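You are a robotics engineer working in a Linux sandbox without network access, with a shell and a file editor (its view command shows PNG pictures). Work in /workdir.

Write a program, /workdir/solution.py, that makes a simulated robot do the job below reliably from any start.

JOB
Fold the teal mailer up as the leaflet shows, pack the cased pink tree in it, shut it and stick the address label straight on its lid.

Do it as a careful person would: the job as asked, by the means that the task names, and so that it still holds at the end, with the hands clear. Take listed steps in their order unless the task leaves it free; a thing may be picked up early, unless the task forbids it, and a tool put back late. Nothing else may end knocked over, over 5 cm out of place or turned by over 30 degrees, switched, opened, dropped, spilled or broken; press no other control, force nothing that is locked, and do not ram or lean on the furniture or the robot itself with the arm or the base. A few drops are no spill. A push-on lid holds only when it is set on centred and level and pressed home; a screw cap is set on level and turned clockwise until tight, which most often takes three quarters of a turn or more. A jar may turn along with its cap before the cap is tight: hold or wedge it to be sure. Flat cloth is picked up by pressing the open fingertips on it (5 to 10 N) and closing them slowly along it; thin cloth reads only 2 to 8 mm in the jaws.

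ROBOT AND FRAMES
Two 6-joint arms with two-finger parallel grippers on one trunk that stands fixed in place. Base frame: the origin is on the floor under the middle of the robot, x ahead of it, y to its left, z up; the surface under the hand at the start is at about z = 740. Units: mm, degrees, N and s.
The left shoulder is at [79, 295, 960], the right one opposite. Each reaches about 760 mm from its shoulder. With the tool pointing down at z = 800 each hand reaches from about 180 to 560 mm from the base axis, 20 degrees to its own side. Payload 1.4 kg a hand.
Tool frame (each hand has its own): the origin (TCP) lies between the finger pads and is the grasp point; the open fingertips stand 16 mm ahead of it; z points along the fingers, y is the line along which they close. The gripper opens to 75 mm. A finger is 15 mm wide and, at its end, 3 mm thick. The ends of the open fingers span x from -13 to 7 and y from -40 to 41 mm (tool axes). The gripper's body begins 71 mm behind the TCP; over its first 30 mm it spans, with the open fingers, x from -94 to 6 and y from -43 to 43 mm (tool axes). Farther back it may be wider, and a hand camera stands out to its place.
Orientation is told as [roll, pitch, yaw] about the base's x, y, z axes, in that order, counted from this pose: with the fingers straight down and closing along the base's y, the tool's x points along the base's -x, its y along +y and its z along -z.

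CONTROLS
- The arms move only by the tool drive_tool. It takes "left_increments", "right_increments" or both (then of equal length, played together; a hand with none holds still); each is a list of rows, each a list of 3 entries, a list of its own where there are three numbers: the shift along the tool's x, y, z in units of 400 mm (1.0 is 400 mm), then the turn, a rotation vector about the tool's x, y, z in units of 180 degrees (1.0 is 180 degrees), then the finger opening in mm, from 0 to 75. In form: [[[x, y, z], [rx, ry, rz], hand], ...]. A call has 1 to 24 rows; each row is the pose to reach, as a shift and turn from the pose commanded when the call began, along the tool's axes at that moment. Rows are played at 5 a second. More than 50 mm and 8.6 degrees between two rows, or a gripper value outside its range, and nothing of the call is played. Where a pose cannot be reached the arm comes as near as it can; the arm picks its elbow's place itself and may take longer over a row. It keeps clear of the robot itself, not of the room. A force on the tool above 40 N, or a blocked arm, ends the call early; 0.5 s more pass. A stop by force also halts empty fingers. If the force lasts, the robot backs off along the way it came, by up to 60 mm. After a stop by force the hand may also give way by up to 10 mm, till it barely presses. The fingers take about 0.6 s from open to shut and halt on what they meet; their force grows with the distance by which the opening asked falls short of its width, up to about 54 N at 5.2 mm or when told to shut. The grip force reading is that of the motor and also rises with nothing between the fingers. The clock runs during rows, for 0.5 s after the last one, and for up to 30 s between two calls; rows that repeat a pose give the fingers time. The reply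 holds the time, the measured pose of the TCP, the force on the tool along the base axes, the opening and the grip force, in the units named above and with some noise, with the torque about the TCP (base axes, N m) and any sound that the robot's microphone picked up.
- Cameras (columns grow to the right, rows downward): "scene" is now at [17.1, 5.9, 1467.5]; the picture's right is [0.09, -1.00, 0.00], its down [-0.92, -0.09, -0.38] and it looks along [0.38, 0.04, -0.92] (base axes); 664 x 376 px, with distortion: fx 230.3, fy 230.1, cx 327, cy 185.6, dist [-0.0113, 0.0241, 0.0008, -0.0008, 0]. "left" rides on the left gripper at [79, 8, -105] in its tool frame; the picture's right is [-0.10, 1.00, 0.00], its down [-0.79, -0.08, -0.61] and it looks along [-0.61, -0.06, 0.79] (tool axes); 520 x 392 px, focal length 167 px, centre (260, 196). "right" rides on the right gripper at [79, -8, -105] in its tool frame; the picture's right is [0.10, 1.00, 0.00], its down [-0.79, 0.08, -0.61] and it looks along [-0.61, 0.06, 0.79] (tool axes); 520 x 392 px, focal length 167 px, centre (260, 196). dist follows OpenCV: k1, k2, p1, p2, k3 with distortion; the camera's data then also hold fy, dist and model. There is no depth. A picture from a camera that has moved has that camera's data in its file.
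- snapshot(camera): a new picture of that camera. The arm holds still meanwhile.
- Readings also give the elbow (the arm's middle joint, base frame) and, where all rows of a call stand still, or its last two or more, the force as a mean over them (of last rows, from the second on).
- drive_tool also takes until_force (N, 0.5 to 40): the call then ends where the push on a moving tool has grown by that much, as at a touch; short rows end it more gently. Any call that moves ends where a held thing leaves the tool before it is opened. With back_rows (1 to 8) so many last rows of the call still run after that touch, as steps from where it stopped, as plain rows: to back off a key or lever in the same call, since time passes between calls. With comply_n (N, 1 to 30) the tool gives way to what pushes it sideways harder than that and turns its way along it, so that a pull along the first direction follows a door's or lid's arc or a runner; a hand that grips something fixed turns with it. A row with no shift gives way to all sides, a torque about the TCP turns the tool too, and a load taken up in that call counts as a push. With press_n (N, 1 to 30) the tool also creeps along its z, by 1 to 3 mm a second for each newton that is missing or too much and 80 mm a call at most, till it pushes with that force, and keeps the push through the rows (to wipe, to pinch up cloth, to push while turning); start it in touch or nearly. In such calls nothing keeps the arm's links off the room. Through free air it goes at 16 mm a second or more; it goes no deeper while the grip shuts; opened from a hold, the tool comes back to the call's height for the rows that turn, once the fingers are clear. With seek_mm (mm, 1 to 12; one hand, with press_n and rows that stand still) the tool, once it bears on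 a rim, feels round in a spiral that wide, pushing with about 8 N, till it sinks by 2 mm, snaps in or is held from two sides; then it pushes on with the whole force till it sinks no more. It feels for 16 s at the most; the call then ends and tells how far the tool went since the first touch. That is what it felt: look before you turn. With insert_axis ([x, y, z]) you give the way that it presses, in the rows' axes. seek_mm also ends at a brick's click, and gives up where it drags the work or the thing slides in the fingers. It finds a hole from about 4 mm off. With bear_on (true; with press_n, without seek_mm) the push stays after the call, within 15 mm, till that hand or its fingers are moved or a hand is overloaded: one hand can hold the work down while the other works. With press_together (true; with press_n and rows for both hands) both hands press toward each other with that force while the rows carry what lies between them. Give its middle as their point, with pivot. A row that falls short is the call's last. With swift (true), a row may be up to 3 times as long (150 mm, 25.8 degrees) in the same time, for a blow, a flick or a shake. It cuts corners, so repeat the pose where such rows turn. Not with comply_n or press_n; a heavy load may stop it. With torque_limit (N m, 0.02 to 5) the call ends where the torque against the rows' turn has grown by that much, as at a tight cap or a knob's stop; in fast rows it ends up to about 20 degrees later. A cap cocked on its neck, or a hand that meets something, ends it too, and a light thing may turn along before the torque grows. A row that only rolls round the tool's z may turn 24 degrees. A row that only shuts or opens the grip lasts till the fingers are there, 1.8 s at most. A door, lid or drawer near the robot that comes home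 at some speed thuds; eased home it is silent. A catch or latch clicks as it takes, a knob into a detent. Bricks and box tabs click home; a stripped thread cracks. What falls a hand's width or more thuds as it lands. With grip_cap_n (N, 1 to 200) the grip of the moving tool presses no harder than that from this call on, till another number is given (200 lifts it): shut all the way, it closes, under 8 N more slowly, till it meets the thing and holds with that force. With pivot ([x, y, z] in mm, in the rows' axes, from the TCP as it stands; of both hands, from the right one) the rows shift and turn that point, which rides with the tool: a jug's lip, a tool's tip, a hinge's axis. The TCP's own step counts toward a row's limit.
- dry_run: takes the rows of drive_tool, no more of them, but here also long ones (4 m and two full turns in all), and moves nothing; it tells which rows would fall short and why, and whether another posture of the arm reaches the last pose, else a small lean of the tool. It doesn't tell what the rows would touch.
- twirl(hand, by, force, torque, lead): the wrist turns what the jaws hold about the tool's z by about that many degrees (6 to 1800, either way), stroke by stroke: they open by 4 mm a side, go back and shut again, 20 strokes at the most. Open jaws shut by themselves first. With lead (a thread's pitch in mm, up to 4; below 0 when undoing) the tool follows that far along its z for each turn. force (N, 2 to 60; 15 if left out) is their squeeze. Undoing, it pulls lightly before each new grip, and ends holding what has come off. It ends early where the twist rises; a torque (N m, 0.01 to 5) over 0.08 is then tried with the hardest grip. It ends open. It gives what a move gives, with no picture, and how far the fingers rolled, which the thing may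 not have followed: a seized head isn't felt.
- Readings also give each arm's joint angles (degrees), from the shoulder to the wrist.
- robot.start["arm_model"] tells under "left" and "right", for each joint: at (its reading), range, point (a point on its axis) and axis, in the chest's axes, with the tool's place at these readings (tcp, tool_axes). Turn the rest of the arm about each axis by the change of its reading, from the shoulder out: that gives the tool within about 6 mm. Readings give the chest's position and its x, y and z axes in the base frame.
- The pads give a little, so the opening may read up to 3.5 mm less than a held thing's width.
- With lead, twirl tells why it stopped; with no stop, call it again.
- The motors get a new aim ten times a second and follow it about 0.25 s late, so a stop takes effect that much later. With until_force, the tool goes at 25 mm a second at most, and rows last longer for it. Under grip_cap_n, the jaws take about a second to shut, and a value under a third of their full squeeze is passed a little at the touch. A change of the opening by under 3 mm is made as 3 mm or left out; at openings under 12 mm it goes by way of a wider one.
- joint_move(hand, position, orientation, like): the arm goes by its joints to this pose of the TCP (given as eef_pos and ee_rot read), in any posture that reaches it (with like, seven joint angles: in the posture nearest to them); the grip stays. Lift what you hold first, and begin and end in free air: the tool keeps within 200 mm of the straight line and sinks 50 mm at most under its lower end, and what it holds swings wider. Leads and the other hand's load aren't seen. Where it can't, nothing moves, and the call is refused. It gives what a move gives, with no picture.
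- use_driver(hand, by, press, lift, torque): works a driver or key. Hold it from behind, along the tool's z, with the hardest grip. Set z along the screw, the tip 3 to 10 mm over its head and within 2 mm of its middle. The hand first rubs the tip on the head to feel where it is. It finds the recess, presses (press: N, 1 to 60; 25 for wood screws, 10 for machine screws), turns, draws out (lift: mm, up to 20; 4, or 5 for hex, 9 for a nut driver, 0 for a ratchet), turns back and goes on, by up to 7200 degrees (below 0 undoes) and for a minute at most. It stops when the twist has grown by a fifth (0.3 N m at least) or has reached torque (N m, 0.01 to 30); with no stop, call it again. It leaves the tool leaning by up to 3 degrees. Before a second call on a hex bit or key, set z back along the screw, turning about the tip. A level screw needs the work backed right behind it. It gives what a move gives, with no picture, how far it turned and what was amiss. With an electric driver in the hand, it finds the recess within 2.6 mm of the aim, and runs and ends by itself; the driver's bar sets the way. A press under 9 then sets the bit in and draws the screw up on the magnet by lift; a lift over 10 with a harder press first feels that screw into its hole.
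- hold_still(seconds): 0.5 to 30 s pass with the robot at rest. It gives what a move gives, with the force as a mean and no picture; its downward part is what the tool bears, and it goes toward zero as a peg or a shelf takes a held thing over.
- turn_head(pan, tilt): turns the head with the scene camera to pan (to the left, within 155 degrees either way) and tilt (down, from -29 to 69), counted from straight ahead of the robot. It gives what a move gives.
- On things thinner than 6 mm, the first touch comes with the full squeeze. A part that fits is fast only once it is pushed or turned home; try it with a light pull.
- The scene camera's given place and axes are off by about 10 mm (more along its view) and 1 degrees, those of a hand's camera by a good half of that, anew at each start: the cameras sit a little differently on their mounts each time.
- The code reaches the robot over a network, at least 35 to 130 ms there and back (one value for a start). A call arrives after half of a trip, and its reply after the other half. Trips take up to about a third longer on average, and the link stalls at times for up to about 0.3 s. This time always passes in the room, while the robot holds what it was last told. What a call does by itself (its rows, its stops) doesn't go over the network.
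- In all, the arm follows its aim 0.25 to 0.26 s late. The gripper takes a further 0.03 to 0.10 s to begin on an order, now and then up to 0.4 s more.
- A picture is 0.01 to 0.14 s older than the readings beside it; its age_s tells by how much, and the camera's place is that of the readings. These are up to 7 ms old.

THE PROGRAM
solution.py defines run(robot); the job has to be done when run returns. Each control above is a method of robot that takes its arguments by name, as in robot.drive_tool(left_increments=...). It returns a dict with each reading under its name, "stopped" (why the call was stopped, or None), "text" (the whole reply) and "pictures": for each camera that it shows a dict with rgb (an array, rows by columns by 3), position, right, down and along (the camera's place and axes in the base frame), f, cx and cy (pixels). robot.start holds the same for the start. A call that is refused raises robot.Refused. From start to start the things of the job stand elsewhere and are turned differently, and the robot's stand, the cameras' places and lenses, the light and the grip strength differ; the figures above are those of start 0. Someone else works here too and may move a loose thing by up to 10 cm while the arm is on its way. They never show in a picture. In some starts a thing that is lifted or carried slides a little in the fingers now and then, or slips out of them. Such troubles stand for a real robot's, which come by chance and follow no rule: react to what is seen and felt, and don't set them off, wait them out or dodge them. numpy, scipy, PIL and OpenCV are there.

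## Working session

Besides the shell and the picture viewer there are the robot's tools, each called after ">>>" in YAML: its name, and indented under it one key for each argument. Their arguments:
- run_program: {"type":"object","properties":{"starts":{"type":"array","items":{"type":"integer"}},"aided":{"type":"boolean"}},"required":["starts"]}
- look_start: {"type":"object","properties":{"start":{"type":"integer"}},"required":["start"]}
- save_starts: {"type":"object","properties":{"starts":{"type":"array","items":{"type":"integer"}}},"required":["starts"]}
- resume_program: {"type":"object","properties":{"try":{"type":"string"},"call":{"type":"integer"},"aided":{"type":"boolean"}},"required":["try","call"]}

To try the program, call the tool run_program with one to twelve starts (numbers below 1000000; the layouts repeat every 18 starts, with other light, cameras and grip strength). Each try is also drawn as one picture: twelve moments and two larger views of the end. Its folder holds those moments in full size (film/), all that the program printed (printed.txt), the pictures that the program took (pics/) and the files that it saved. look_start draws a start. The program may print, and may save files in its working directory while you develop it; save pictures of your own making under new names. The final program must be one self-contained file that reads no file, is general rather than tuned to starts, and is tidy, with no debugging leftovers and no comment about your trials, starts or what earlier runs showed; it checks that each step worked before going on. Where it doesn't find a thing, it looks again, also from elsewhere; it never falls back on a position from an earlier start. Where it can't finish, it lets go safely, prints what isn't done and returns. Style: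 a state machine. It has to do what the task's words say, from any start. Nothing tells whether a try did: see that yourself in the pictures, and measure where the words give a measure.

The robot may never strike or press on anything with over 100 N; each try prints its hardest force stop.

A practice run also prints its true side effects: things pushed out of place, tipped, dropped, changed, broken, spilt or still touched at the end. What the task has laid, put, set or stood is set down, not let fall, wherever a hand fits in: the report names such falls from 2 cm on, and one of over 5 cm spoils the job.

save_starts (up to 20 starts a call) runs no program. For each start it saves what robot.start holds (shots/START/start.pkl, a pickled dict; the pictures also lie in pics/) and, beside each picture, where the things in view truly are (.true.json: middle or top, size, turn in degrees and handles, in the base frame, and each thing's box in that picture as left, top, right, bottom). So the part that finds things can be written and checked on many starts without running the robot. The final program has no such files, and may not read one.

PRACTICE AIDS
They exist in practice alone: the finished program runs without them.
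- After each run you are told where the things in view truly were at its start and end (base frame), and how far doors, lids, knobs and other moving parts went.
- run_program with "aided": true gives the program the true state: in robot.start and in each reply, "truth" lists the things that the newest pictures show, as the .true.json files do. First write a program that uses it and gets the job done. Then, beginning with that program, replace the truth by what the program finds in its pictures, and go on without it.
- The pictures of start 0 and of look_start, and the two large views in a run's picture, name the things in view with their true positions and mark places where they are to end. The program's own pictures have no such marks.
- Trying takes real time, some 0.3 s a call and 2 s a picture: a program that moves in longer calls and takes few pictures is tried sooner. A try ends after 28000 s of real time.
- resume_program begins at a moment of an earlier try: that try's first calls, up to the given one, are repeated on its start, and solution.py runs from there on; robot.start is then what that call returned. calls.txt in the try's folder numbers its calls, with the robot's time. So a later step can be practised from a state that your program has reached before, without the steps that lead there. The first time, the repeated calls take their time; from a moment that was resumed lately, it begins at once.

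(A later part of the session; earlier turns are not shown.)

>>> run_program:
  starts: [0,7,3,5]
  aided: true

```text
start 0: the program ran to its end; ended at 903 s after 488 calls; force stops 0; side effects: none; picture: runs/103_start0/film.png
truly, at the start (base frame, mm): teal mailer middle [306.0, 104.0, 741.0], turned -61.0 degrees; cased pink tree middle [344.0, 336.0, 760.0], turned 153.0 degrees; teal mailer inside top [310.0, 106.0, 743.0], turned -61.0 degrees; address label middle [546.0, -200.0, 815.0], turned -76.0 degrees; teal mailer left back ear middle [329.0, 243.0, 741.0], turned to 0.0 degrees (shut 90.0, open 0.0); teal mailer left outer wall middle [250.0, 207.0, 741.0], turned to -0.0 degrees (shut 90.0, open 0.0); teal mailer left wall top middle [234.0, 236.0, 741.0], turned to 0.0 degrees (shut 90.0, open 0.0); teal mailer left lid wing middle [413.0, 275.0, 741.0], turned to 0.0 degrees (shut 90.0, open 0.0); teal mailer back wall middle [383.0, 146.0, 741.0], turned to -0.0 degrees (shut 90.0, open 0.0); teal mailer left inner wall middle [219.0, 264.0, 741.0], turned to 0.0 degrees (shut 90.0, open 0.0); teal mailer lid middle [459.0, 188.0, 741.0], turned to -0.0 degrees (shut 90.0, open 0.0); teal mailer left front ear middle [177.0, 160.0, 741.0], turned to -0.0 degrees (shut 90.0, open 0.0); teal mailer front wall middle [229.0, 62.0, 741.0], turned to 0.0 degrees (shut 90.0, open 0.0); teal mailer tuck flap middle [532.0, 227.0, 741.0], turned to -0.0 degrees (shut 90.0, open 0.0); teal mailer right back ear middle [435.0, 48.0, 741.0], turned to 0.0 degrees (shut 90.0, open 0.0); yellow citrine tree middle [306.0, 475.0, 772.0], turned -90.0 degrees
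truly, at the end (base frame, mm): teal mailer middle [372.0, 85.0, 742.0], turned -67.0 degrees; cased pink tree middle [344.0, 336.0, 760.0], turned 153.0 degrees; teal mailer inside top [376.0, 87.0, 743.0], turned -67.0 degrees; address label middle [546.0, -200.0, 815.0], turned -76.0 degrees; yellow citrine tree middle [306.0, 475.0, 772.0], turned -90.0 degrees; blue sodalite tree middle [386.0, 475.0, 772.0], turned -90.0 degrees; purple amethyst tree middle [351.0, 535.0, 772.0], turned -90.0 degrees; orange carnelian tree middle [271.0, 535.0, 772.0], turned -90.0 degrees; red garnet tree middle [471.0, 475.0, 772.0], turned -90.0 degrees; stepped side middle [383.0, 601.0, 850.0], turned -90.0 degrees; green aventurine tree middle [436.0, 535.0, 772.0], turned -90.0 degrees; teal mailer left inner wall middle [303.0, 251.0, 754.0], turned to 24.7 degrees (shut 90.0, open 0.0); stepped side middle [383.0, 649.0, 850.0], turned -90.0 degrees; teal mailer left wall top middle [314.0, 224.0, 742.0], turned to 0.4 degrees (shut 90.0, open 0.0); teal mailer left back ear middle [408.0, 221.0, 751.0], turned to 4.9 degrees (shut 90.0, open 0.0); slotted block middle [384.0, 625.0, 750.0], turned -90.0 degrees
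truly, parts that move: teal mailer left back ear turns from 90 (shut) to 0 (open) degrees: 0 at the start, -0.2 to 18 on the way, 4.9 at the end; teal mailer left outer wall turns from 90 (shut) to 0 (open) degrees: -0 at the start, -0.1 to -0 on the way, 0 at the end; teal mailer left wall top turns from 90 (shut) to 0 (open) degrees: 0 at the start, 0 to 10.5 on the way, 0.4 at the end; teal mailer left lid wing turns from 90 (shut) to 0 (open) degrees: 0 at the start, -2.7 to 0.1 on the way, -1.5 at the end; teal mailer back wall turns from 90 (shut) to 0 (open) degrees: -0 at the start, -0 to 46.1 on the way, 15.2 at the end; teal mailer left inner wall turns from 90 (shut) to 0 (open) degrees: 0 at the start, 0 to 49.9 on the way, 24.7 at the end; teal mailer lid turns from 90 (shut) to 0 (open) degrees: -0 at the start, -2.3 to -0 on the way, -2.3 at the end; teal mailer left front ear turns from 90 (shut) to 0 (open) degrees: -0 at the start, -1 to -0 on the way, -1 at the end
4s
  STOP 184 stopped in row 3 (left hand): the held thing left the tool; the commanded pose is now the measured one
148-195 [5] crease the front wall: False | front ?/27 | box 369 89 19 est 366 98 20 125s
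  use ll 2 [[-90, -17, 3], [-90, -17, -47]] hold bottom 6 at [366.  98.  20.] 4s
195-237 [5] crease the front wall: True | front ?/50 | box 369 90 19 est 367 99 20 124s
  use ll 18 [[-90, -25, 15], [-90, -25, 4]] at [367.  99.  20.] 0s
237-255 [6] raise the front wall: True | front ?/80 | box 370 86 19 est 367 95 20 79s
  use ll 2 [[-86, -1, -2], [-86, -1, 47]] hold bottom 7 at [367.  95.  20.] 4s
255-299 [7] crease the back wall: False | Rinner ?/26 | box 369 86 21 est 367 95 23 112s
  use ll 2 [[-86, -1, -2], [-86, -1, 47]] hold bottom 7 at [367.  95.  23.] 3s
299-342 [7] crease the back wall: True | back ?/14 Lbear 5/0 | box 368 84 24 est 365 93 25 111s
  use ll 13 [[-27, -10, -62], [-77, -64, -28]] hold bottom 7 at [365.  93.  25.] 16s
342-360 [8] raise the back wall: TROUBLE | front 80/79 back 15/14 Rinner 25/26 | box 371 84 22 est 365 93 25 61s
raise the back wall: the fingers have missed the card
  use ll 7 [[-25, -8, -62], [-76, -63, -31]] hold bottom 7 at [368.  94.  24.] 15s
371-389 [8] raise the back wall: TROUBLE | lid -2/-3 | box 371 85 22 est 368 94 24 62s
raise the back wall: the fingers have missed the card
  use ll 6 [[-25, -8, -62], [-76, -63, -31]] hold bottom 7 at [369.  94.  24.] 16s
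400-417 [8] raise the back wall: TROUBLE |  | box 372 85 22 est 369 94 24 62s
raise the back wall: the fingers have missed the card
  use ll 6 [[-25, -7, -62], [-76, -63, -31]] hold bottom 7 at [369.  95.  24.] 17s
428-446 [8] raise the back wall: TROUBLE |  | box 372 85 23 est 369 95 24 58s
raise the back wall: the fingers have missed the card
  use ll 5 [[-24, -7, -62], [-76, -63, -31]] hold bottom 7 at [369.  94.  24.] 15s
457-477 [8] raise the back wall: TROUBLE |  | box 372 85 23 est 369 95 24 56s
raise the back wall: the fingers have missed the card
Not done: raise the back wall; set the back wall; fold in the left back ear; fold in the left front ear; fold in the right back ear; fold in the right front ear; straighten the back wall; crease the top of the left side; close the left side; press the left side home; crease the top of the right side; close the right side; press the right side home; pack the tree; bend the tuck flap; bend the left wing; bend the right wing; line the mailer up; shut the lid; lay the label on the lid; press the label down

start 7: the program ran to its end; ended at 2240 s after 1335 calls; force stops 0; side effects: none; picture: runs/103_start7/film.png
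truly, at the start (base frame, mm): teal mailer middle [450.0, 137.0, 741.0], turned 168.0 degrees; cased pink tree middle [419.0, 338.0, 760.0], turned 178.0 degrees; teal mailer inside top [450.0, 133.0, 743.0], turned 168.0 degrees; address label middle [310.0, -298.0, 815.0], turned -86.0 degrees; teal mailer right lid wing middle [318.0, -15.0, 741.0], turned to 0.0 degrees (shut 90.0, open 0.0); teal mailer right front ear middle [360.0, 245.0, 741.0], turned to -0.0 degrees (shut 90.0, open 0.0); teal mailer right wall top middle [304.0, 168.0, 741.0], turned to 0.0 degrees (shut 90.0, open 0.0); teal mailer right inner wall middle [273.0, 175.0, 741.0], turned to 0.0 degrees (shut 90.0, open 0.0); teal mailer right outer wall middle [335.0, 161.0, 741.0], turned to -0.0 degrees (shut 90.0, open 0.0); teal mailer right back ear middle [324.0, 75.0, 741.0], turned to 0.0 degrees (shut 90.0, open 0.0); yellow citrine tree middle [306.0, 425.0, 772.0], turned -90.0 degrees; teal mailer lid middle [414.0, -34.0, 741.0], turned to -0.0 degrees (shut 90.0, open 0.0); blue sodalite tree middle [386.0, 425.0, 772.0], turned -90.0 degrees; teal mailer tuck flap middle [397.0, -115.0, 741.0], turned to -0.0 degrees (shut 90.0, open 0.0); teal mailer front wall middle [469.0, 223.0, 741.0], turned to 0.0 degrees (shut 90.0, open 0.0); teal mailer back wall middle [432.0, 51.0, 741.0], turned to -0.0 degrees (shut 90.0, open 0.0)
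truly, at the end (base frame, mm): address label middle [387.0, -2.0, 799.0], turned -63.0 degrees; yellow citrine tree middle [306.0, 425.0, 772.0], turned -90.0 degrees; blue sodalite tree middle [386.0, 425.0, 772.0], turned -90.0 degrees; purple amethyst tree middle [351.0, 485.0, 772.0], turned -90.0 degrees; orange carnelian tree middle [271.0, 485.0, 772.0], turned -90.0 degrees; stepped side middle [383.0, 551.0, 850.0], turned -90.0 degrees; green aventurine tree middle [436.0, 485.0, 772.0], turned -90.0 degrees; red garnet tree middle [471.0, 425.0, 772.0], turned -90.0 degrees; label feeder middle [349.0, -295.0, 777.0], turned -86.0 degrees; stepped side middle [383.0, 599.0, 850.0], turned -90.0 degrees; slotted block middle [384.0, 575.0, 750.0], turned -90.0 degrees; teal mailer left wall top middle [338.0, 85.0, 800.0], turned to 78.8 degrees (shut 90.0, open 0.0); teal mailer left outer wall middle [336.0, 88.0, 771.0], turned to 89.6 degrees (shut 90.0, open 0.0); teal mailer left inner wall middle [340.0, 81.0, 772.0], turned to 100.4 degrees (shut 90.0, open 0.0); teal mailer left lid wing middle [343.0, 78.0, 776.0], turned to 91.0 degrees (shut 90.0, open 0.0); new roller middle [431.0, -750.0, 766.0], turned -90.0 degrees
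truly, parts that move: teal mailer right lid wing turns from 90 (shut) to 0 (open) degrees: 0 at the start, 0 to 153.2 on the way, 89 at the end; teal mailer right front ear turns from 90 (shut) to 0 (open) degrees: -0 at the start, -2.1 to 138.1 on the way, 89.5 at the end; teal mailer right wall top turns from 90 (shut) to 0 (open) degrees: 0 at the start, 0 to 87.7 on the way, 82.3 at the end; teal mailer right inner wall turns from 90 (shut) to 0 (open) degrees: 0 at the start, 0 to 114.9 on the way, 96.9 at the end; teal mailer right outer wall turns from 90 (shut) to 0 (open) degrees: -0 at the start, -1 to 90.5 on the way, 89.6 at the end; teal mailer right back ear turns from 90 (shut) to 0 (open) degrees: 0 at the start, -19 to 138 on the way, 89.5 at the end; teal mailer lid turns from 90 (shut) to 0 (open) degrees: -0 at the start, -1.2 to 93 on the way, 92.6 at the end; teal mailer tuck flap turns from 90 (shut) to 0 (open) degrees: -0 at the start, -0 to 112.7 on the way, 86.8 at the end
ded pose is now the measured one
  !! 854 heard: click, click
810-866 [16] close the left side: True | front ?/89 back ?/86 Lfear 90/90 Lbear ?/89 Louter ?/90 Ltop 79/80 Linner ?/100 Rinner 25/26 | box 443 29 -21 est 447 40 -19 209s
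866-866 [17] press the left side home: True |  | box 443 29 -21 est 447 40 -19 0s
  spot [460. 180.  30.] 5s
  advance 885 7 True [460. 180.  30.] 45s
  use rr 2 [[0, -28, 58], [0, -28, -2]] hold front 2 at [463. 177.  30.] 56s
866-937 [18] crease the top of the right side: True | Rfear ?/84 Rbear ?/78 Router ?/21 Rtop ?/53 Rinner ?/13 | box 460 161 28 est 461 174 29 266s
  use rr 1 [[0, -40, 42], [0, -40, 0]] hold front 8 at [461. 174.  29.] 0s
  STOP 969 stopped in row 3 (right hand): the held thing left the tool; the commanded pose is now the measured one
937-1024 [19] close the right side: True | Rfear ?/89 Rbear ?/89 Router ?/90 Rtop ?/79 Rinner ?/99 | box 450 155 27 est 453 168 29 413s
  use lr 15 [[-90, -4, 10], [-90, -4, 10]] at [453. 168.  29.] 0s
  !! 1034 heard: click, click
1024-1039 [20] press the right side home: True |  | box 450 155 27 est 452 168 28 22s
  spot [340.  20.  30.] 7s
  advance 1058 7 True [340.  20.  30.] 43s
  use ll 3 [[-90, -30, 0], [-90, -30, 0]] at [342.  26.  30.] 58s
  case to [342.  26. 120.] [334.0, 18.0, 763.0]
1039-1086 [21] pack the tree: True |  | box 337 15 29 est 342 26 30 112s
  use rr 0 [[-30, -20, 10], [-30, -30, 10]] hold lid 1 at [342.  26.  30.] 3s
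   fit 1121 right 0.59 180
1086-1129 [22] bend the tuck flap: True | tuck 64/70 | box 335 15 28 est 340 25 29 160s
  use ll 3 [[30, 40, -40], [30, -10, -50]] hold tuck 7 at [340.  25.  29.] 2s
1129-1170 [23] bend the left wing: True | Lwing 91/87 | box 334 15 28 est 339 24 29 116s
  use rr 0 [[-75, 50, 40], [-90, 40, 40]] hold tuck 2 at [339.  24.  29.] 1s
   fit 1186 right 0.57 107
1170-1214 [24] bend the right wing: True | Rwing ?/87 | box 334 14 27 est 339 24 29 124s
  spot [380.  20.  30.] 3s
   fit 1217 left 0.49 131
  advance 1234 3 True [380.  20.  30.] 43s
1214-1238 [25] line the mailer up: True |  | box 374 7 28 est 379 18 30 53s
  use ll 7 [[-90, -28, -25], [-90, -28, 2]] at [379.  18.  30.] 0s
1238-1271 [26] shut the lid: True | back ?/91 lid ?/90 tuck ?/89 Louter 90/90 Linner 100/100 | box 378 9 28 est 383 21 30 72s
   fit 1294 left 0.55 23
1271-1309 [27] lay the label on the lid: True |  | est 383 21 30 130s
1309-1335 [28] press the label down: True |  | est 383 21 30 38s
The mailer is folded, packed, shut and labelled.

start 3: the program ran to its end; ended at 880 s after 463 calls; force stops 0; side effects: none; picture: runs/103_start3/film.png
truly, at the start (base frame, mm): teal mailer middle [270.0, 54.0, 741.0], turned -103.0 degrees; cased pink tree middle [506.0, 261.0, 760.0], turned -71.0 degrees; teal mailer inside top [274.0, 53.0, 743.0], turned -103.0 degrees; address label middle [443.0, -250.0, 815.0], turned -97.0 degrees; teal mailer right back ear middle [330.0, -73.0, 741.0], turned to 0.0 degrees (shut 90.0, open 0.0); teal mailer right outer wall middle [244.0, -60.0, 741.0], turned to -0.0 degrees (shut 90.0, open 0.0); teal mailer right wall top middle [237.0, -92.0, 741.0], turned to 0.0 degrees (shut 90.0, open 0.0);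 teal mailer right lid wing middle [420.0, -80.0, 741.0], turned to 0.0 degrees (shut 90.0, open 0.0); teal mailer right inner wall middle [230.0, -123.0, 741.0], turned to 0.0 degrees (shut 90.0, open 0.0); orange carnelian tree middle [271.0, 485.0, 772.0], turned -90.0 degrees; teal mailer back wall middle [356.0, 35.0, 741.0], turned to -0.0 degrees (shut 90.0, open 0.0); yellow citrine tree middle [306.0, 425.0, 772.0], turned -90.0 degrees; purple amethyst tree middle [351.0, 485.0, 772.0], turned -90.0 degrees; teal mailer lid middle [440.0, 16.0, 741.0], turned to -0.0 degrees (shut 90.0, open 0.0); stepped side middle [383.0, 551.0, 850.0], turned -90.0 degrees; teal mailer right front ear middle [161.0, -35.0, 741.0], turned to -0.0 degrees (shut 90.0, open 0.0)
truly, at the end (base frame, mm): teal mailer middle [369.0, 59.0, 742.0], turned -72.0 degrees; cased pink tree middle [589.0, 398.0, 760.0], turned -29.0 degrees; teal mailer inside top [373.0, 61.0, 743.0], turned -72.0 degrees; address label middle [443.0, -250.0, 815.0], turned -97.0 degrees; yellow citrine tree middle [306.0, 425.0, 772.0], turned -90.0 degrees; blue sodalite tree middle [386.0, 425.0, 772.0], turned -90.0 degrees; purple amethyst tree middle [351.0, 485.0, 772.0], turned -90.0 degrees; orange carnelian tree middle [271.0, 485.0, 772.0], turned -90.0 degrees; stepped side middle [383.0, 551.0, 850.0], turned -90.0 degrees; green aventurine tree middle [436.0, 485.0, 772.0], turned -90.0 degrees; red garnet tree middle [471.0, 425.0, 772.0], turned -90.0 degrees; stepped side middle [383.0, 599.0, 850.0], turned -90.0 degrees; slotted block middle [384.0, 575.0, 750.0], turned -90.0 degrees; teal mailer left inner wall middle [314.0, 230.0, 754.0], turned to 25.0 degrees (shut 90.0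, open 0.0); label feeder middle [483.0, -256.0, 777.0], turned -97.0 degrees; teal mailer left wall top middle [323.0, 202.0, 742.0], turned to 0.7 degrees (shut 90.0, open 0.0)
truly, parts that move: teal mailer right back ear turns from 90 (shut) to 0 (open) degrees: 0 at the start, 0 to 0.3 on the way, 0.3 at the end; teal mailer right outer wall turns from 90 (shut) to 0 (open) degrees: -0 at the start, -0.1 to 0.2 on the way, -0 at the end; teal mailer right wall top turns from 90 (shut) to 0 (open) degrees: 0 at the start, 0 to 14.4 on the way, 0.3 at the end; teal mailer right lid wing turns from 90 (shut) to 0 (open) degrees: 0 at the start, 0 to 0.3 on the way, 0.3 at the end; teal mailer right inner wall turns from 90 (shut) to 0 (open) degrees: 0 at the start, 0 to 48.5 on the way, 23.8 at the end; teal mailer back wall turns from 90 (shut) to 0 (open) degrees: -0 at the start, -0 to 43.5 on the way, 13.8 at the end; teal mailer lid turns from 90 (shut) to 0 (open) degrees: -0 at the start, -2.5 to -0 on the way, -2.3 at the end; teal mailer right front ear turns from 90 (shut) to 0 (open) degrees: -0 at the start, -1.4 to -0 on the way, -1.4 at the end
/5 Rinner ?/20 | box 364 66 20 est 362 61 20 70s
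  use ll 2 [[-90, -1, 3], [-90, -1, -47]] hold bottom 7 at [362.  61.  20.] 4s
174-215 [5] crease the front wall: False | front ?/23 | box 366 66 19 est 364 62 19 124s
  use ll 2 [[-90, -17, 3], [-90, -17, -47]] hold bottom 7 at [364.  62.  19.] 4s
  STOP 247 stopped in row 3 (left hand): the held thing left the tool; the commanded pose is now the measured one
215-257 [5] crease the front wall: True | front ?/43 Ltop 0/-1 Linner 25/24 | box 367 67 19 est 366 63 19 136s
  use ll 17 [[-90, -25, 15], [-90, -25, 4]] at [366.  63.  19.] 0s
257-278 [6] raise the front wall: True | front ?/80 | box 365 62 19 est 365 57 19 83s
  use ll 2 [[-86, -1, -2], [-86, -1, 47]] hold bottom 7 at [365.  57.  19.] 3s
278-318 [7] crease the back wall: True | back ?/13 Ltop 1/12 Linner 25/14 | box 365 60 20 est 364 56 20 108s
  use ll 14 [[-25, -13, -62], [-77, -69, -28]] hold bottom 7 at [364.  56.  20.] 16s
318-335 [8] raise the back wall: TROUBLE | front 80/80 back 14/13 Rinner 24/23 | box 365 60 20 est 364 56 20 58s
raise the back wall: the fingers have missed the card
  use ll 14 [[-24, -11, -63], [-77, -69, -28]] hold bottom 7 at [364.  56.  20.] 16s
346-362 [8] raise the back wall: TROUBLE |  | box 369 59 18 est 364 56 20 59s
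raise the back wall: the fingers have missed the card
  use ll 11 [[-23, -10, -63], [-77, -68, -29]] hold bottom 7 at [368.  55.  18.] 15s
373-392 [8] raise the back wall: TROUBLE |  | box 369 59 18 est 368 56 18 60s
raise the back wall: the fingers have missed the card
  use ll -0 [[-23, -10, -63], [-83, -73, -17]] hold bottom 6 at [369.  55.  18.] 15s
403-422 [8] raise the back wall: TROUBLE | Rtop 0/2 | box 369 59 18 est 368 56 18 60s
raise the back wall: the fingers have missed the card
  use ll -0 [[-23, -11, -63], [-83, -73, -17]] hold bottom 6 at [368.  55.  18.] 16s
433-452 [8] raise the back wall: TROUBLE |  | box 369 59 18 est 368 56 18 56s
raise the back wall: the fingers have missed the card
Not done: raise the back wall; set the back wall; fold in the left back ear; fold in the left front ear; fold in the right back ear; fold in the right front ear; straighten the back wall; crease the top of the left side; close the left side; press the left side home; crease the top of the right side; close the right side; press the right side home; pack the tree; bend the tuck flap; bend the left wing; bend the right wing; line the mailer up; shut the lid; lay the label on the lid; press the label down

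start 5: the program ran to its end; ended at 2023 s after 1076 calls; force stops 2, the hardest at 64 N; side effects: none; picture: runs/103_start5/film.png
truly, at the start (base frame, mm): teal mailer middle [355.0, 7.0, 741.0], turned -108.0 degrees; cased pink tree middle [573.0, 179.0, 760.0], turned -118.0 degrees; teal mailer inside top [359.0, 5.0, 743.0], turned -108.0 degrees; address label middle [573.0, -325.0, 815.0], turned -76.0 degrees; orange carnelian tree middle [321.0, 435.0, 772.0], turned -90.0 degrees; yellow citrine tree middle [356.0, 375.0, 772.0], turned -90.0 degrees; purple amethyst tree middle [401.0, 435.0, 772.0], turned -90.0 degrees; stepped side middle [433.0, 501.0, 850.0], turned -90.0 degrees; blue sodalite tree middle [436.0, 375.0, 772.0], turned -90.0 degrees; stepped side middle [433.0, 549.0, 850.0], turned -90.0 degrees; slotted block middle [434.0, 525.0, 750.0], turned -90.0 degrees; green aventurine tree middle [486.0, 435.0, 772.0], turned -90.0 degrees; red garnet tree middle [521.0, 375.0, 772.0], turned -90.0 degrees; teal mailer right inner wall middle [299.0, -166.0, 741.0], turned to 0.0 degrees (shut 90.0, open 0.0); walnut stand base middle [433.0, 700.0, 749.0], turned -90.0 degrees; teal mailer left inner wall middle [411.0, 180.0, 741.0], turned to 0.0 degrees (shut 90.0, open 0.0)
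truly, at the end (base frame, mm): teal mailer middle [445.0, 20.0, 741.0], turned -99.0 degrees; cased pink tree middle [636.0, 370.0, 760.0], turned -136.0 degrees; teal mailer inside top [449.0, 20.0, 743.0], turned -99.0 degrees; address label middle [573.0, -325.0, 815.0], turned -76.0 degrees; orange carnelian tree middle [321.0, 435.0, 772.0], turned -90.0 degrees; yellow citrine tree middle [356.0, 375.0, 772.0], turned -90.0 degrees; purple amethyst tree middle [401.0, 435.0, 772.0], turned -90.0 degrees; stepped side middle [433.0, 501.0, 850.0], turned -90.0 degrees; blue sodalite tree middle [436.0, 375.0, 772.0], turned -90.0 degrees; stepped side middle [433.0, 549.0, 850.0], turned -90.0 degrees; green aventurine tree middle [486.0, 435.0, 772.0], turned -90.0 degrees; slotted block middle [434.0, 525.0, 750.0], turned -90.0 degrees; red garnet tree middle [521.0, 375.0, 772.0], turned -90.0 degrees; teal mailer left inner wall middle [464.0, 136.0, 809.0], turned to 58.2 degrees (shut 90.0, open 0.0); teal mailer right inner wall middle [416.0, -156.0, 754.0], turned to 24.3 degrees (shut 90.0, open 0.0); teal mailer left wall top middle [467.0, 152.0, 783.0], turned to 27.7 degrees (shut 90.0, open 0.0)
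truly, parts that move: teal mailer right inner wall turns from 90 (shut) to 0 (open) degrees: 0 at the start, 0 to 49.8 on the way, 24.3 at the end; teal mailer left inner wall turns from 90 (shut) to 0 (open) degrees: 0 at the start, 0 to 108.9 on the way, 58.2 at the end; teal mailer left wall top turns from 90 (shut) to 0 (open) degrees: 0 at the start, -0.1 to 93.1 on the way, 27.7 at the end; teal mailer left outer wall turns from 90 (shut) to 0 (open) degrees: -0 at the start, -0.1 to 91.4 on the way, 40.8 at the end; teal mailer left front ear turns from 90 (shut) to 0 (open) degrees: -0 at the start, -2.1 to 137.1 on the way, 78.3 at the end; teal mailer left back ear turns from 90 (shut) to 0 (open) degrees: 0 at the start, 0 to 136.3 on the way, 71.5 at the end; teal mailer right back ear turns from 90 (shut) to 0 (open) degrees: 0 at the start, -1 to 146 on the way, 82.8 at the end; teal mailer right lid wing turns from 90 (shut) to 0 (open) degrees: 0 at the start, -2.5 to 24.7 on the way, 4.7 at the end
60], [0, -20, 50]] hold bottom 7 at [418.  79. -30.] 70s
565-621 [12] fold in the right back ear: True | front ?/81 back ?/50 Lfear 78/78 Rbear ?/85 | box 416 86 -33 est 411 83 -33 139s
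  use rr 2 [[150, 10, -20], [150, -40, -40]] hold bottom 7 at [411.  83. -33.] 3s
621-652 [13] fold in the right front ear: True | front ?/77 Ltop 1/1 Rfear ?/77 | box 416 86 -33 est 412 83 -33 87s
652-652 [14] straighten the back wall: TROUBLE |  | box 416 86 -33 est 412 83 -33 8s
straighten the back wall: there is no place where the hands can do it
  spot [460. -40. -20.] 2s
  advance 674 6 True [460. -40. -20.] 34s
  use ll 0 [[0, -22, -58], [0, -22, 2]] hold front 6 at [462. -39. -20.] 42s
655-724 [15] crease the top of the left side: True | front ?/81 back ?/54 lid ?/-6 Louter ?/24 Ltop ?/29 Linner ?/45 Rinner 24/26 | box 464 -34 -19 est 461 -36 -19 240s
  use ll 6 [[0, -40, -42], [0, -40, 0]] hold front 6 at [461. -36. -19.] 0s
  STOP 773 stopped in row 2 (left hand): the force on the tool passed its limit at 64 N (the readings are from after the stop); the commanded pose is now the measured one
724-773 [16] close the left side: TROUBLE | front 90/91 back 60/50 lid ?/-1 Lfear 89/85 Lbear 93/75 Louter 88/12 Ltop 48/40 Linner 22/36 Rfear 75/78 Rbear 83/85 Rwing ?/9 | box 466 -36 -20 est 459 -37 -18 165s
close the left side: a move ended early: stopped in row 2 (left hand): the force on the tool passed its limit at 64 N (the readings are from after the stop); the commanded pose is now the measured one
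  use ll 17 [[0, -40, -42], [0, -40, 0]] hold front 6 at [462. -38. -20.] 0s
784-883 [16] close the left side: False | front ?/81 back ?/64 lid ?/-4 Lfear ?/91 Louter ?/36 Ltop ?/64 Linner ?/27 Rwing ?/4 | box 456 -14 -16 est 453 -16 -16 469s
  use ll 17 [[0, -40, -42], [0, -40, 0]] hold front 6 at [453. -16. -16.] 0s
883-981 [16] close the left side: False | Lfear ?/79 Louter ?/42 Ltop ?/75 Linner ?/63 Rinner 24/19 | box 455 0 -13 est 453 -2 -14 476s
  use ll 17 [[0, -40, -42], [0, -40, 0]] hold front 6 at [453.  -2. -14.] 0s
981-1076 [16] close the left side: False | tuck ?/3 Lbear ?/71 Louter ?/35 Ltop 28/69 Linner 58/22 Rtop ?/12 Rinner 24/13 | box 445 20 -9 est 442 18 -10 491s
Not done: close the left side; press the left side home; crease the top of the right side; close the right side; press the right side home; pack the tree; bend the tuck flap; bend the left wing; bend the right wing; line the mailer up; shut the lid; lay the label on the lid; press the label down
```

View /workdir/runs/103_start7/film.png

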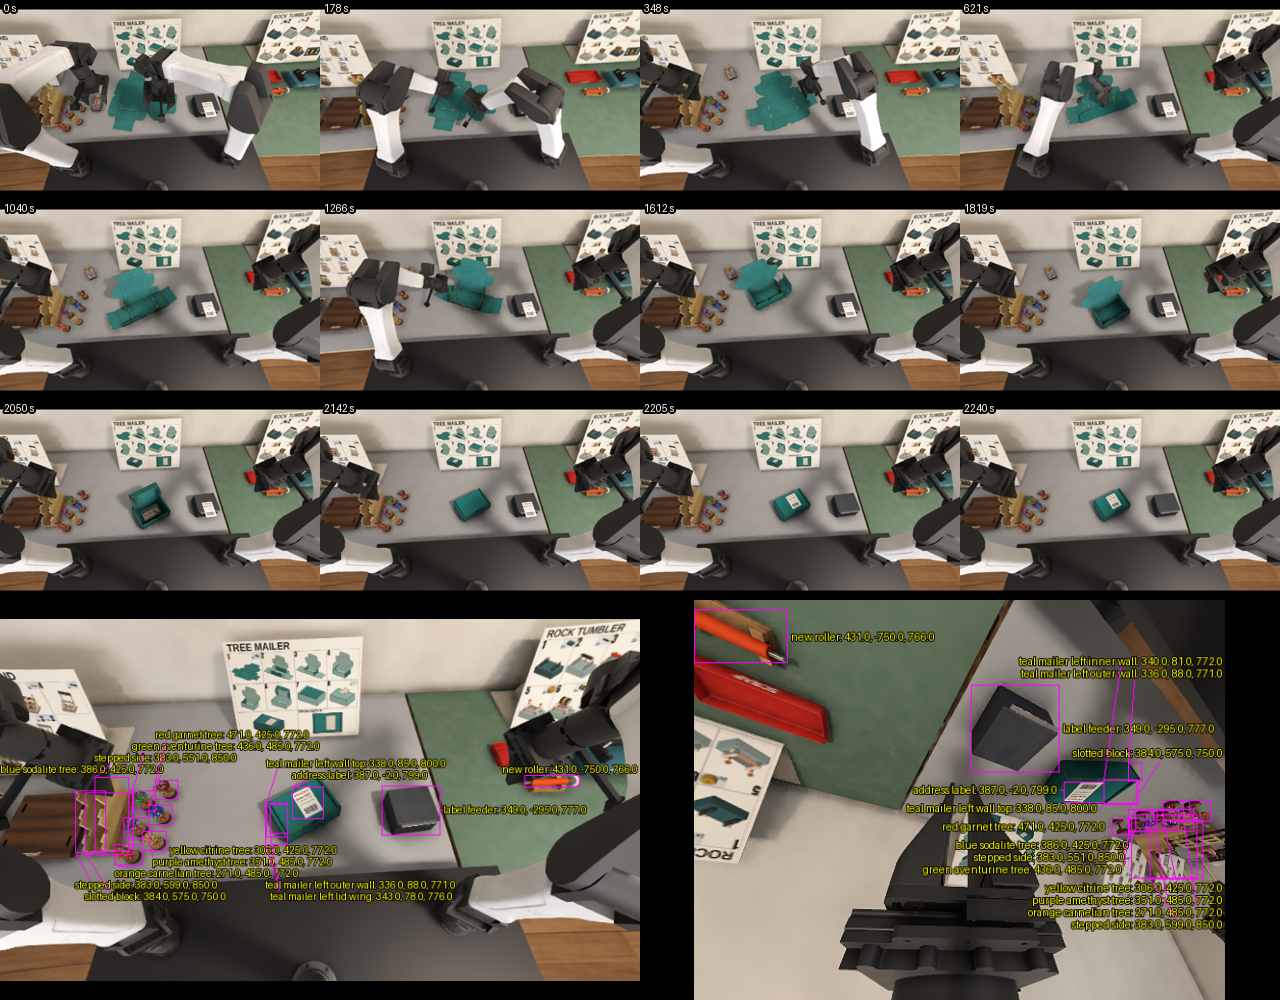

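```bash
cd /workdir/runs; cut -c1-210 103_start7/printed.txt | head -60; echo; cut -c1-210 103_start5/printed.txt | head -44
```

```text
0-16 [0] find where the cameras sit: True |  | box 450 137 -102 est 0 0 0 15s
16-42 [1] survey the table: True |  | box 450 137 -102 est 451 150 -100 42s
  case to [650. 445.  30.] [657.0, 423.0, 760.0]
42-86 [2] make room: True |  | box 450 137 -102 est 452 150 -100 59s
  spot [380.  80.  20.] 27s
  advance 116 11 False [396. 113. -59.] 75s
  advance 149 8 False [359.  82. -16.] 49s
  advance 177 4 True [379.  77.  19.] 47s
  use ll 2 [[0, -1, -2], [0, -1, 47]] at [381.  77.  20.] 224s
  STOP 206 stopped in row 3 (left hand): the held thing left the tool; the commanded pose is now the measured one
86-214 [3] lift the left edge: True | Linner 24/23 | box 379 65 19 est 382 75 20 289s
  use rr 2 [[0, -10, 3], [0, -10, -47]] at [382.  75.  20.] 0s
  STOP 241 stopped in row 3 (right hand): the held thing left the tool; the commanded pose is now the measured one
214-249 [4] lift the right edge: True | Rinner ?/24 | box 379 67 19 est 382 76 20 70s
  use ll 2 [[-90, -1, 3], [-90, -1, -47]] hold bottom 7 at [382.  76.  20.] 3s
249-290 [5] crease the front wall: False | Ltop 0/3 Linner 24/20 | box 381 68 18 est 383 77 19 102s
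  use ll 2 [[-90, -1, 3], [-90, -1, -47]] hold bottom 7 at [383.  77.  19.] 4s
  STOP 321 stopped in row 4 (left hand): the held thing left the tool; the commanded pose is now the measured one
290-331 [5] crease the front wall: False | front ?/24 | box 381 68 18 est 384 78 19 122s
  use ll 2 [[-90, -17, 3], [-90, -17, -47]] hold bottom 7 at [384.  78.  19.] 3s
331-371 [5] crease the front wall: True | front ?/51 | box 382 69 18 est 385 78 19 105s
  use ll 18 [[-90, -25, 15], [-90, -25, 4]] at [385.  78.  19.] 0s
371-390 [6] raise the front wall: True | front ?/81 | box 384 67 18 est 387 76 19 74s
  use ll 2 [[-86, -1, -2], [-86, -1, 47]] hold bottom 7 at [387.  76.  19.] 4s
390-427 [7] crease the back wall: False |  | box 382 65 20 est 386 76 22 102s
  use ll 2 [[-86, -1, -2], [-86, -1, 47]] hold bottom 7 at [386.  76.  22.] 3s
427-472 [7] crease the back wall: True | back ?/14 | box 382 64 22 est 386 75 23 111s
  use ll 10 [[-27, -10, -62], [-77, -64, -28]] hold bottom 6 at [386.  75.  23.] 15s
472-511 [8] raise the back wall: False | back ?/49 Lwing 7/8 | box 377 64 24 est 381 74 25 123s
  use ll 3 [[-79, -38, -39], [-87, -44, -14]] hold bottom 7 at [381.  74.  25.] 10s
511-551 [8] raise the back wall: True | back ?/66 Lwing 4/4 | box 377 64 24 est 381 74 25 123s
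  use ll 4 [[-15, 20, -60], [-15, 20, -60]] hold bottom 6 at [381.  74.  25.] 4s
551-584 [9] set the back wall: True | back ?/84 Lbear ?/-5 Rbear ?/-4 | box 376 64 24 est 379 74 26 80s
  use ll 2 [[15, 30, -30], [60, 10, -40]] hold bottom 7 at [379.  74.  26.] 2s
584-615 [10] fold in the left back ear: True | back ?/76 Lbear ?/78 | box 376 64 24 est 379 73 26 73s
  use ll 0 [[-120, 10, 20], [-135, -40, 20]] hold bottom 7 at [379.  73.  26.] 3s
615-646 [11] fold in the left front ear: True | front ?/76 Lfear ?/77 | box 376 64 24 est 379 73 26 81s
  spot [440.  40. -20.] 8s
  advance 663 5 True [440.  40. -20.] 43s
  use rr 2 [[-15, 30, 30], [-15, -20, 50]] hold bottom 7 at [440.  39. -20.] 65s
646-699 [12] fold in the right back ear: True | front ?/81 Lfear 77/77 Rbear ?/83 | box 436 28 -21 est 440 39 -20 149s
  use rr 0 [[-45, -10, 50], [-30, 10, 50]] hold bottom 7 at [440.  39. -20.] 3s
699-730 [13] fold in the right front ear: True | front ?/76 Rfear ?/79 | box 436 28 -21 est 440 39 -20 85s
  use rr 3 [[0, 20, 60], [0, 20, 60]] hold front 9 at [440.  39. -20.] 3s
730-768 [14] straighten the back wall: True | front ?/81 back ?/85 | box 439 28 -22 est 443 39 -20 109s
  use ll 0 [[0, -22, -58], [0, -22, 2]] hold front 6 at [443.  39. -20.] 0s
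768-810 [15] crease the top of the left side: True | back ?/81 Louter ?/22 Ltop 52/61 Linner 20/12 | box 440 27 -21 est 444 38 -20 197s
  use ll 5 [[0, -40, -42], [0, -40, 0]] hold front 6 at [444.  38. -20.] 0s
  STOP 844 stopped in row 3 (left hand): the held thing left the tool; the commanded pose is now the measured one
  STOP 847 stopped in row 3 (left hand): the held thing left the tool; the commanded pose is now the measured one
  !! 854 heard: click, click
810-866 [16] close the left side: True | front ?/89 back ?/86 Lfear 90/90 Lbear ?/89 Louter ?/90 Ltop 79/80 Linner ?/100 Rinner 25/26 | box 443 29 -21 est 447 40 -19 209s
866-866 [17] press the left side home: True |  | box 443 29 -21 est 447 40 -19 0s
  spot [460. 180.  30.] 5s
  advance 885 7 True [460. 180.  30.] 45s
  use rr 2 [[0, -28, 58], [0, -28, -2]] hold front 2 at [463. 177.  30.] 56s
866-937 [18] crease the top of the right side: True | Rfear ?/84 Rbear ?/78 Router ?/21 Rtop ?/53 Rinner ?/13 | box 460 161 28 est 461 174 29 266s
  use rr 1 [[0, -40, 42], [0, -40, 0]] hold front 8 at [461. 174.  29.] 0s
  STOP 969 stopped in row 3 (right hand): the held thing left the tool; the commanded pose is now the measured one
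937-1024 [19] close the right side: True | Rfear ?/89 Rbear ?/89 Router ?/90 Rtop ?/79 Rinner ?/99 | box 450 155 27 est 453 168 29 413s

0-16 [0] find where the cameras sit: True |  | box 355 7 -18 est 0 0 0 17s
16-47 [1] survey the table: True |  | box 355 7 -18 est 352 4 -18 50s
  case to [636. 370.  45.] [636.0, 370.0, 760.0]
47-70 [2] make room: True |  | box 355 7 -18 est 352 4 -18 35s
  use ll 2 [[0, -1, -2], [0, -1, 47]] at [352.   4. -18.] 0s
70-102 [3] lift the left edge: True | Ltop ?/11 Linner 24/11 | box 354 3 -18 est 351 1 -18 58s
  use rr 2 [[0, -1, 2], [0, -1, -47]] at [351.   1. -18.] 0s
  STOP 127 stopped in row 3 (right hand): the held thing left the tool; the commanded pose is now the measured one
102-135 [4] lift the right edge: True | Rinner 24/27 | box 355 6 -18 est 352 3 -18 55s
  use rr 2 [[90, -1, -2], [90, -1, 47]] hold bottom 7 at [352.   3. -18.] 5s
135-176 [5] crease the front wall: False | front ?/24 Ltop ?/7 Linner 24/17 Rtop ?/-3 | box 357 6 -17 est 354 4 -17 105s
  use rr 2 [[90, -17, -2], [90, -17, 47]] hold bottom 7 at [354.   4. -17.] 4s
176-217 [5] crease the front wall: True | front ?/43 | box 358 5 -16 est 354 3 -16 120s
  use rr 8 [[90, -25, -15], [90, -25, -4]] at [354.   3. -16.] 0s
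217-238 [6] raise the front wall: True | front ?/81 | box 358 13 -16 est 355 11 -16 79s
  use rr 2 [[86, -1, 2], [86, -1, -47]] hold bottom 7 at [355.  11. -16.] 4s
238-283 [7] crease the back wall: True | back ?/13 | box 356 15 -18 est 352 12 -18 122s
  spot [380. 120. -10.] 19s
  advance 302 5 True [380. 120. -10.] 54s
  use rr 8 [[26, -14, 62], [83, -73, 15]] hold bottom 6 at [379. 118. -10.] 122s
283-327 [8] raise the back wall: TROUBLE | back 14/14 | box 385 121 -8 est 379 119 -10 165s
raise the back wall: the fingers have missed the card
  use rr -0 [[25, -13, 62], [83, -73, 16]] hold bottom 6 at [381. 119.  -8.] 14s
338-380 [8] raise the back wall: True | back ?/63 Rinner ?/30 Rwing ?/5 | box 378 120 -10 est 376 119 -10 155s
  use rr 1 [[-15, 40, 50], [-15, 30, 50]] hold bottom 6 at [376. 119. -10.] 4s
380-413 [9] set the back wall: False | front ?/62 Linner 24/24 Rfear ?/6 | box 353 125 -20 est 349 123 -20 93s
  use rr 3 [[0, 40, 50], [0, 30, 50]] hold bottom 6 at [349. 123. -20.] 4s
  STOP 436 stopped in row 3 (right hand): the force on the tool passed its limit at 40 N (the readings are from after the stop); the commanded pose is now the measured one
413-436 [9] set the back wall: TROUBLE | front ?/83 back 61/61 Ltop 1/10 Linner 24/17 Rfear ?/15 Rwing 5/5 | box 329 132 -30 est 348 123 -20 56s
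set the back wall: a move ended early: stopped in row 3 (right hand): the force on the tool passed its limit at 40 N (the readings are from after the stop); the commanded pose is now the measured one
  use rr 4 [[30, 20, 60], [30, 20, 60]] hold bottom 6 at [324. 130. -30.] 4s
448-478 [9] set the back wall: False | Linner 24/12 Rfear ?/-5 Rtop ?/8 Rinner ?/14 | box 302 143 -42 est 297 142 -42 89s
  spot [400. -20.  20.] 9s
  advance 497 9 True [400. -20.  20.] 58s
  use ll 0 [[-45, -10, -60], [15, 0, -60]] hold bottom 7 at [402. -17.  21.] 83s
478-532 [10] fold in the left back ear: True | back ?/54 Lbear ?/78 Ltop ?/2 Linner 24/24 Rfear -1/-2 Rtop ?/2 Rinner 24/23 | box 405 -15 21 est 402 -17 21 157s
  use ll 2 [[-135, 0, 30], [-150, -40, 40]] hold bottom 7 at [402. -17.  21.] 3s
532-565 [11] fold in the left front ear: True | front ?/75 lid ?/-3 Lfear ?/79 Ltop ?/-4 Linner 24/27 | box 405 -15 20 est 401 -17 21 88s
  spot [420.  80. -30.] 8s
  advance 582 6 True [420.  80. -30.] 47s
  use rr 2 [[45, 0, 60], [0, -20, 50]] hold bottom 7 at [418.  79. -30.] 70s
565-621 [12] fold in the right back ear: True | front ?/81 back ?/50 Lfear 78/78 Rbear ?/85 | box 416 86 -33 est 411 83 -33 139s
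  use rr 2 [[150, 10, -20], [150, -40, -40]] hold bottom 7 at [411.  83. -33.] 3s
621-652 [13] fold in the right front ear: True | front ?/77 Ltop 1/1 Rfear ?/77 | box 416 86 -33 est 412 83 -33 87s
```

```bash
cd /workdir/runs; awk '$1>=342 && $1<=362' 103_start0/log.txt | cut -c1-200; echo; awk '$1>=318 && $1<=337' 103_start3/log.txt | cut -c1-200 | tail -8; echo; awk '$1>=482 && $1<=511' 103_start7/log.txt | cut -c1-200; ls 103_start0/pics | sed -n '1,3p;70,80p'
```

```text
342 LOOK scene left right 0.96 1438 3.7s front ?/80 back ?/14 Lbear 5/0 Ltop 0/14 Linner 25/12 Rinner ?/26 box 365 93 25
343 r [-18.4 -110.1 16.2] err [-3.3 2.8 -3.2] rot [0 0 0] F [6 -2 0] gap 0>0.0 37N travel<approach
344 LOOK right 0.91 290 0.2s front 80/79 back 15/14 Ltop ?/14 Linner ?/12 Rinner 25/26 box 365 93 25
345 r [-18.5 -110.3 16.2] err [-3.5 2.7 -3.1] rot [0 0 0] F [7 -2 0] gap 0>0.0 37N settle<approach
346 r [-15.1 -111.3 18.8] err [-0.1 1.6 -0.6] rot [-0 0 -0] F [5 -3 1] gap 0>0.0 37N settle<approach
347 r [-14.7 -112.6 19.2] err [0.4 0.3 -0.2] rot [-0 0 -0] F [1 -3 1] gap 0>0.0 37N settle<approach
348 r [-14.2 -112.7 7.5] err [0.9 0.3 0.1] rot [0 -1 0] F [4 -3 -0] gap 0>0.0 38N hold<fold
349 r [-13.1 -113.3 8.2] err [2.0 -0.4 0.9] rot [-0 -1 0] F [2 -3 -16] gap 0>0.0 37N bear<hold
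350 l [74.8 304.2 262.6] err [-0.1 2.2 4.6] rot [-0 -1 -0] F [-2 -3 -4] gap 36>35.8 0N travel<approach
351 l [180.4 133.0 90.2] err [0.1 1.9 2.5] rot [0 -1 -0] F [9 0 -2] gap 36>35.8 0N travel<approach
352 LOOK left 0.76 201 0.1s front 80/79 back 15/14 Lbear 5/0 Ltop ?/14 Linner ?/12 Rinner 25/26 box 365 93 25
353 l [124.1 129.1 44.1] err [-1.8 2.3 1.8] rot [0 -0 -0] F [12 0 -2] gap 36>35.8 0N settle<approach
354 l [126.4 127.0 44.0] err [0.5 0.2 1.7] rot [0 -0 -0] F [18 1 -3] gap 36>35.8 0N settle<approach
355 l [127.5 126.4 43.2] err [1.6 -0.4 0.9] rot [-0 -0 0] F [22 2 -3] gap 36>35.8 0N settle<approach
356 l [126.5 126.5 42.0] err [0.6 -0.3 -0.3] rot [-0 0 -0] F [2 -2 -1] gap 36>35.8 0N settle<approach
357 l [123.6 126.3 42.1] err [-2.3 -0.5 -0.2] rot [0 0 -0] F [6 -1 -1] gap 36>35.8 0N settle<approach
358 l [124.4 97.8 17.9] err [10.3 13.6 -1.0] rot [0 -2 1] F [-6 -8 -1] gap 36>36.1 1N take_card<roll
359 l [114.3 88.1 20.2] err [0.2 3.9 1.2] rot [0 -1 -0] F [8 -1 -2] gap 12>12.6 0N take_card<roll
360 l [115.1 87.0 23.9] err [1.0 2.8 5.0] rot [-0 -1 -0] F [0 -3 -2] gap 0>0.0 18N take_card<roll
361 l [114.0 89.9 25.0] err [-1.1 2.9 1.1] rot [-0 0 -0] F [-4 -2 0] gap 0>0.0 18N back_off<recover
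362 l [114.0 89.9 25.0] err [-1.1 2.9 1.1] rot [-0 0 -0] F [-4 -2 0] gap 0>0.0 18N back_off<recover

330 l [122.3 128.0 38.6] err [-0.4 -0.0 -2.0] rot [0 0 -0] F [-4 -0 -0] gap 36>35.8 0N settle<approach
331 l [121.0 128.1 38.3] err [-1.7 0.1 -2.2] rot [0 0 -0] F [-3 0 0] gap 36>35.8 0N settle<approach
332 l [123.0 128.0 41.3] err [0.3 0.1 0.7] rot [-0 -0 -0] F [-2 0 0] gap 36>35.8 0N settle<approach
333 l [115.7 83.4 20.0] err [1.3 -0.8 2.2] rot [0 -0 -0] F [-11 -1 0] gap 36>35.8 0N take_card<roll
334 l [115.0 82.0 21.1] err [0.6 -2.3 3.2] rot [-0 -0 -0] F [1 1 -1] gap 12>11.8 0N take_card<roll
335 l [114.7 82.2 20.8] err [0.3 -2.1 3.0] rot [-0 -0 -0] F [1 1 -1] gap 0>0.0 28N take_card<roll
336 l [115.4 80.4 22.3] err [0.7 -1.8 1.4] rot [-0 -0 -0] F [-4 0 0] gap 0>0.0 28N back_off<recover
337 l [115.2 80.4 21.9] err [0.5 -1.8 1.1] rot [-0 -0 -0] F [-5 0 1] gap 0>0.0 28N back_off<recover

482 l [52.1 330.8 255.8] err [-0.4 1.1 -2.2] rot [-0 -0 -0] F [4 -0 5] gap 36>35.9 0N travel<approach
483 l [180.8 131.1 88.0] err [0.3 0.0 0.5] rot [0 -0 0] F [16 2 -1] gap 36>35.9 0N travel<approach
484 LOOK left 0.80 214 0.1s front 80/81 back 15/14 Ltop ?/5 Linner ?/19 Rinner 25/25 box 385 75 23
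485 l [126.3 127.2 41.8] err [0.1 0.4 -0.4] rot [0 -1 0] F [35 5 -2] gap 36>35.9 0N settle<approach
486 l [112.6 85.1 17.5] err [-1.5 0.9 -1.5] rot [0 -0 -0] F [7 0 -0] gap 36>35.9 0N take_card<roll
487 l [113.8 83.5 20.0] err [-0.3 -0.8 1.1] rot [-0 -0 -0] F [5 0 -1] gap 12>12.1 1N take_card<roll
488 l [114.0 82.3 23.7] err [-0.0 -1.9 4.8] rot [-1 -1 -0] F [4 -0 -1] gap 0>2.0 46N take_card<roll
489 l [114.0 82.3 23.7] err [-0.0 -1.9 4.8] rot [-1 -1 -0] F [4 -0 -1] gap 0>2.0 46N strive<roll
490 l [112.9 83.4 28.3] err [1.7 -0.9 2.1] rot [-1 -1 -0] F [-2 -1 1] gap 0>2.0 46N strive<roll
491 l [109.2 82.0 33.8] err [1.9 -2.2 0.7] rot [-1 -1 -1] F [-3 -0 1] gap 0>2.0 47N strive<roll
492 l [104.1 82.9 39.0] err [1.3 -1.5 -0.0] rot [-0 -1 -0] F [0 1 1] gap 0>2.0 47N strive<roll
493 l [98.5 83.6 43.5] err [0.9 -0.9 -0.8] rot [-0 -1 0] F [2 1 2] gap 0>2.0 47N strive<roll
494 l [92.7 84.6 48.4] err [1.0 -0.1 -0.5] rot [-0 -0 0] F [-2 0 2] gap 0>2.0 46N strive<roll
495 l [86.5 85.0 52.1] err [1.1 0.2 -0.5] rot [-0 -0 0] F [1 1 2] gap 0>2.0 47N strive<roll
496 l [78.8 85.7 55.5] err [0.1 0.8 -0.1] rot [-0 0 0] F [-3 -0 2] gap 0>2.0 47N strive<roll
497 l [71.5 85.7 57.9] err [-0.0 0.7 0.3] rot [-0 0 1] F [1 1 3] gap 0>2.0 47N strive<roll
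498 l [64.2 85.2 59.6] err [-0.1 0.3 0.9] rot [-0 0 0] F [-3 -0 2] gap 0>2.0 46N strive<roll
499 l [55.9 84.8 60.3] err [-0.9 -0.2 1.3] rot [-1 0 0] F [-4 -1 2] gap 0>2.0 46N strive<roll
500 l [48.4 84.3 60.8] err [-0.5 -0.7 2.6] rot [-1 1 -0] F [-6 -2 -1] gap 0>2.0 46N strive<roll
502 l [83.0 85.5 55.0] err [-1.5 0.7 1.9] rot [-0 0 0] F [5 -1 -1] gap 0>2.0 47N roll<fold
503 l [82.8 85.8 54.1] err [-1.8 1.0 1.0] rot [-0 0 0] F [4 -1 -1] gap 36>36.3 0N roll<fold
504 l [83.3 130.7 72.0] err [-1.1 -0.1 -0.6] rot [0 -0 -0] F [5 3 1] gap 36>36.3 0N roll<fold
505 LOOK left 0.94 231 1.1s front 80/82 back 49/48 Ltop ?/5 Linner ?/19 Lwing 7/8 Rinner 25/25 box 382 75 25
506 l [60.2 372.3 200.3] err [-2.8 0.1 -3.6] rot [-0 -0 -0] F [13 0 13] gap 36>36.3 0N travel<park
507 r [-0.2 -139.9 22.5] err [-1.9 -0.1 -0.1] rot [0 0 0] F [0 1 0] gap 0>0.0 44N let_go<leave
508 r [-263.9 -420.7 263.3] err [2.1 0.9 3.3] rot [-0 -0 -0] F [-4 1 -3] gap 0>0.0 44N travel<park
511 LOOK scene left right 0.95 1390 4.2s front ?/80 back ?/49 Ltop ?/5 Linner 24/18 Lwing 7/8 Rinner ?/25 box 381 74 25
000_left.json
000_left.png
000_right.json
093_scene.png
094_left.json
094_left.png
095_right.json
095_right.png
098_left.json
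098_left.png
128_left.json
128_left.png
130_scene.json
130_scene.png
```

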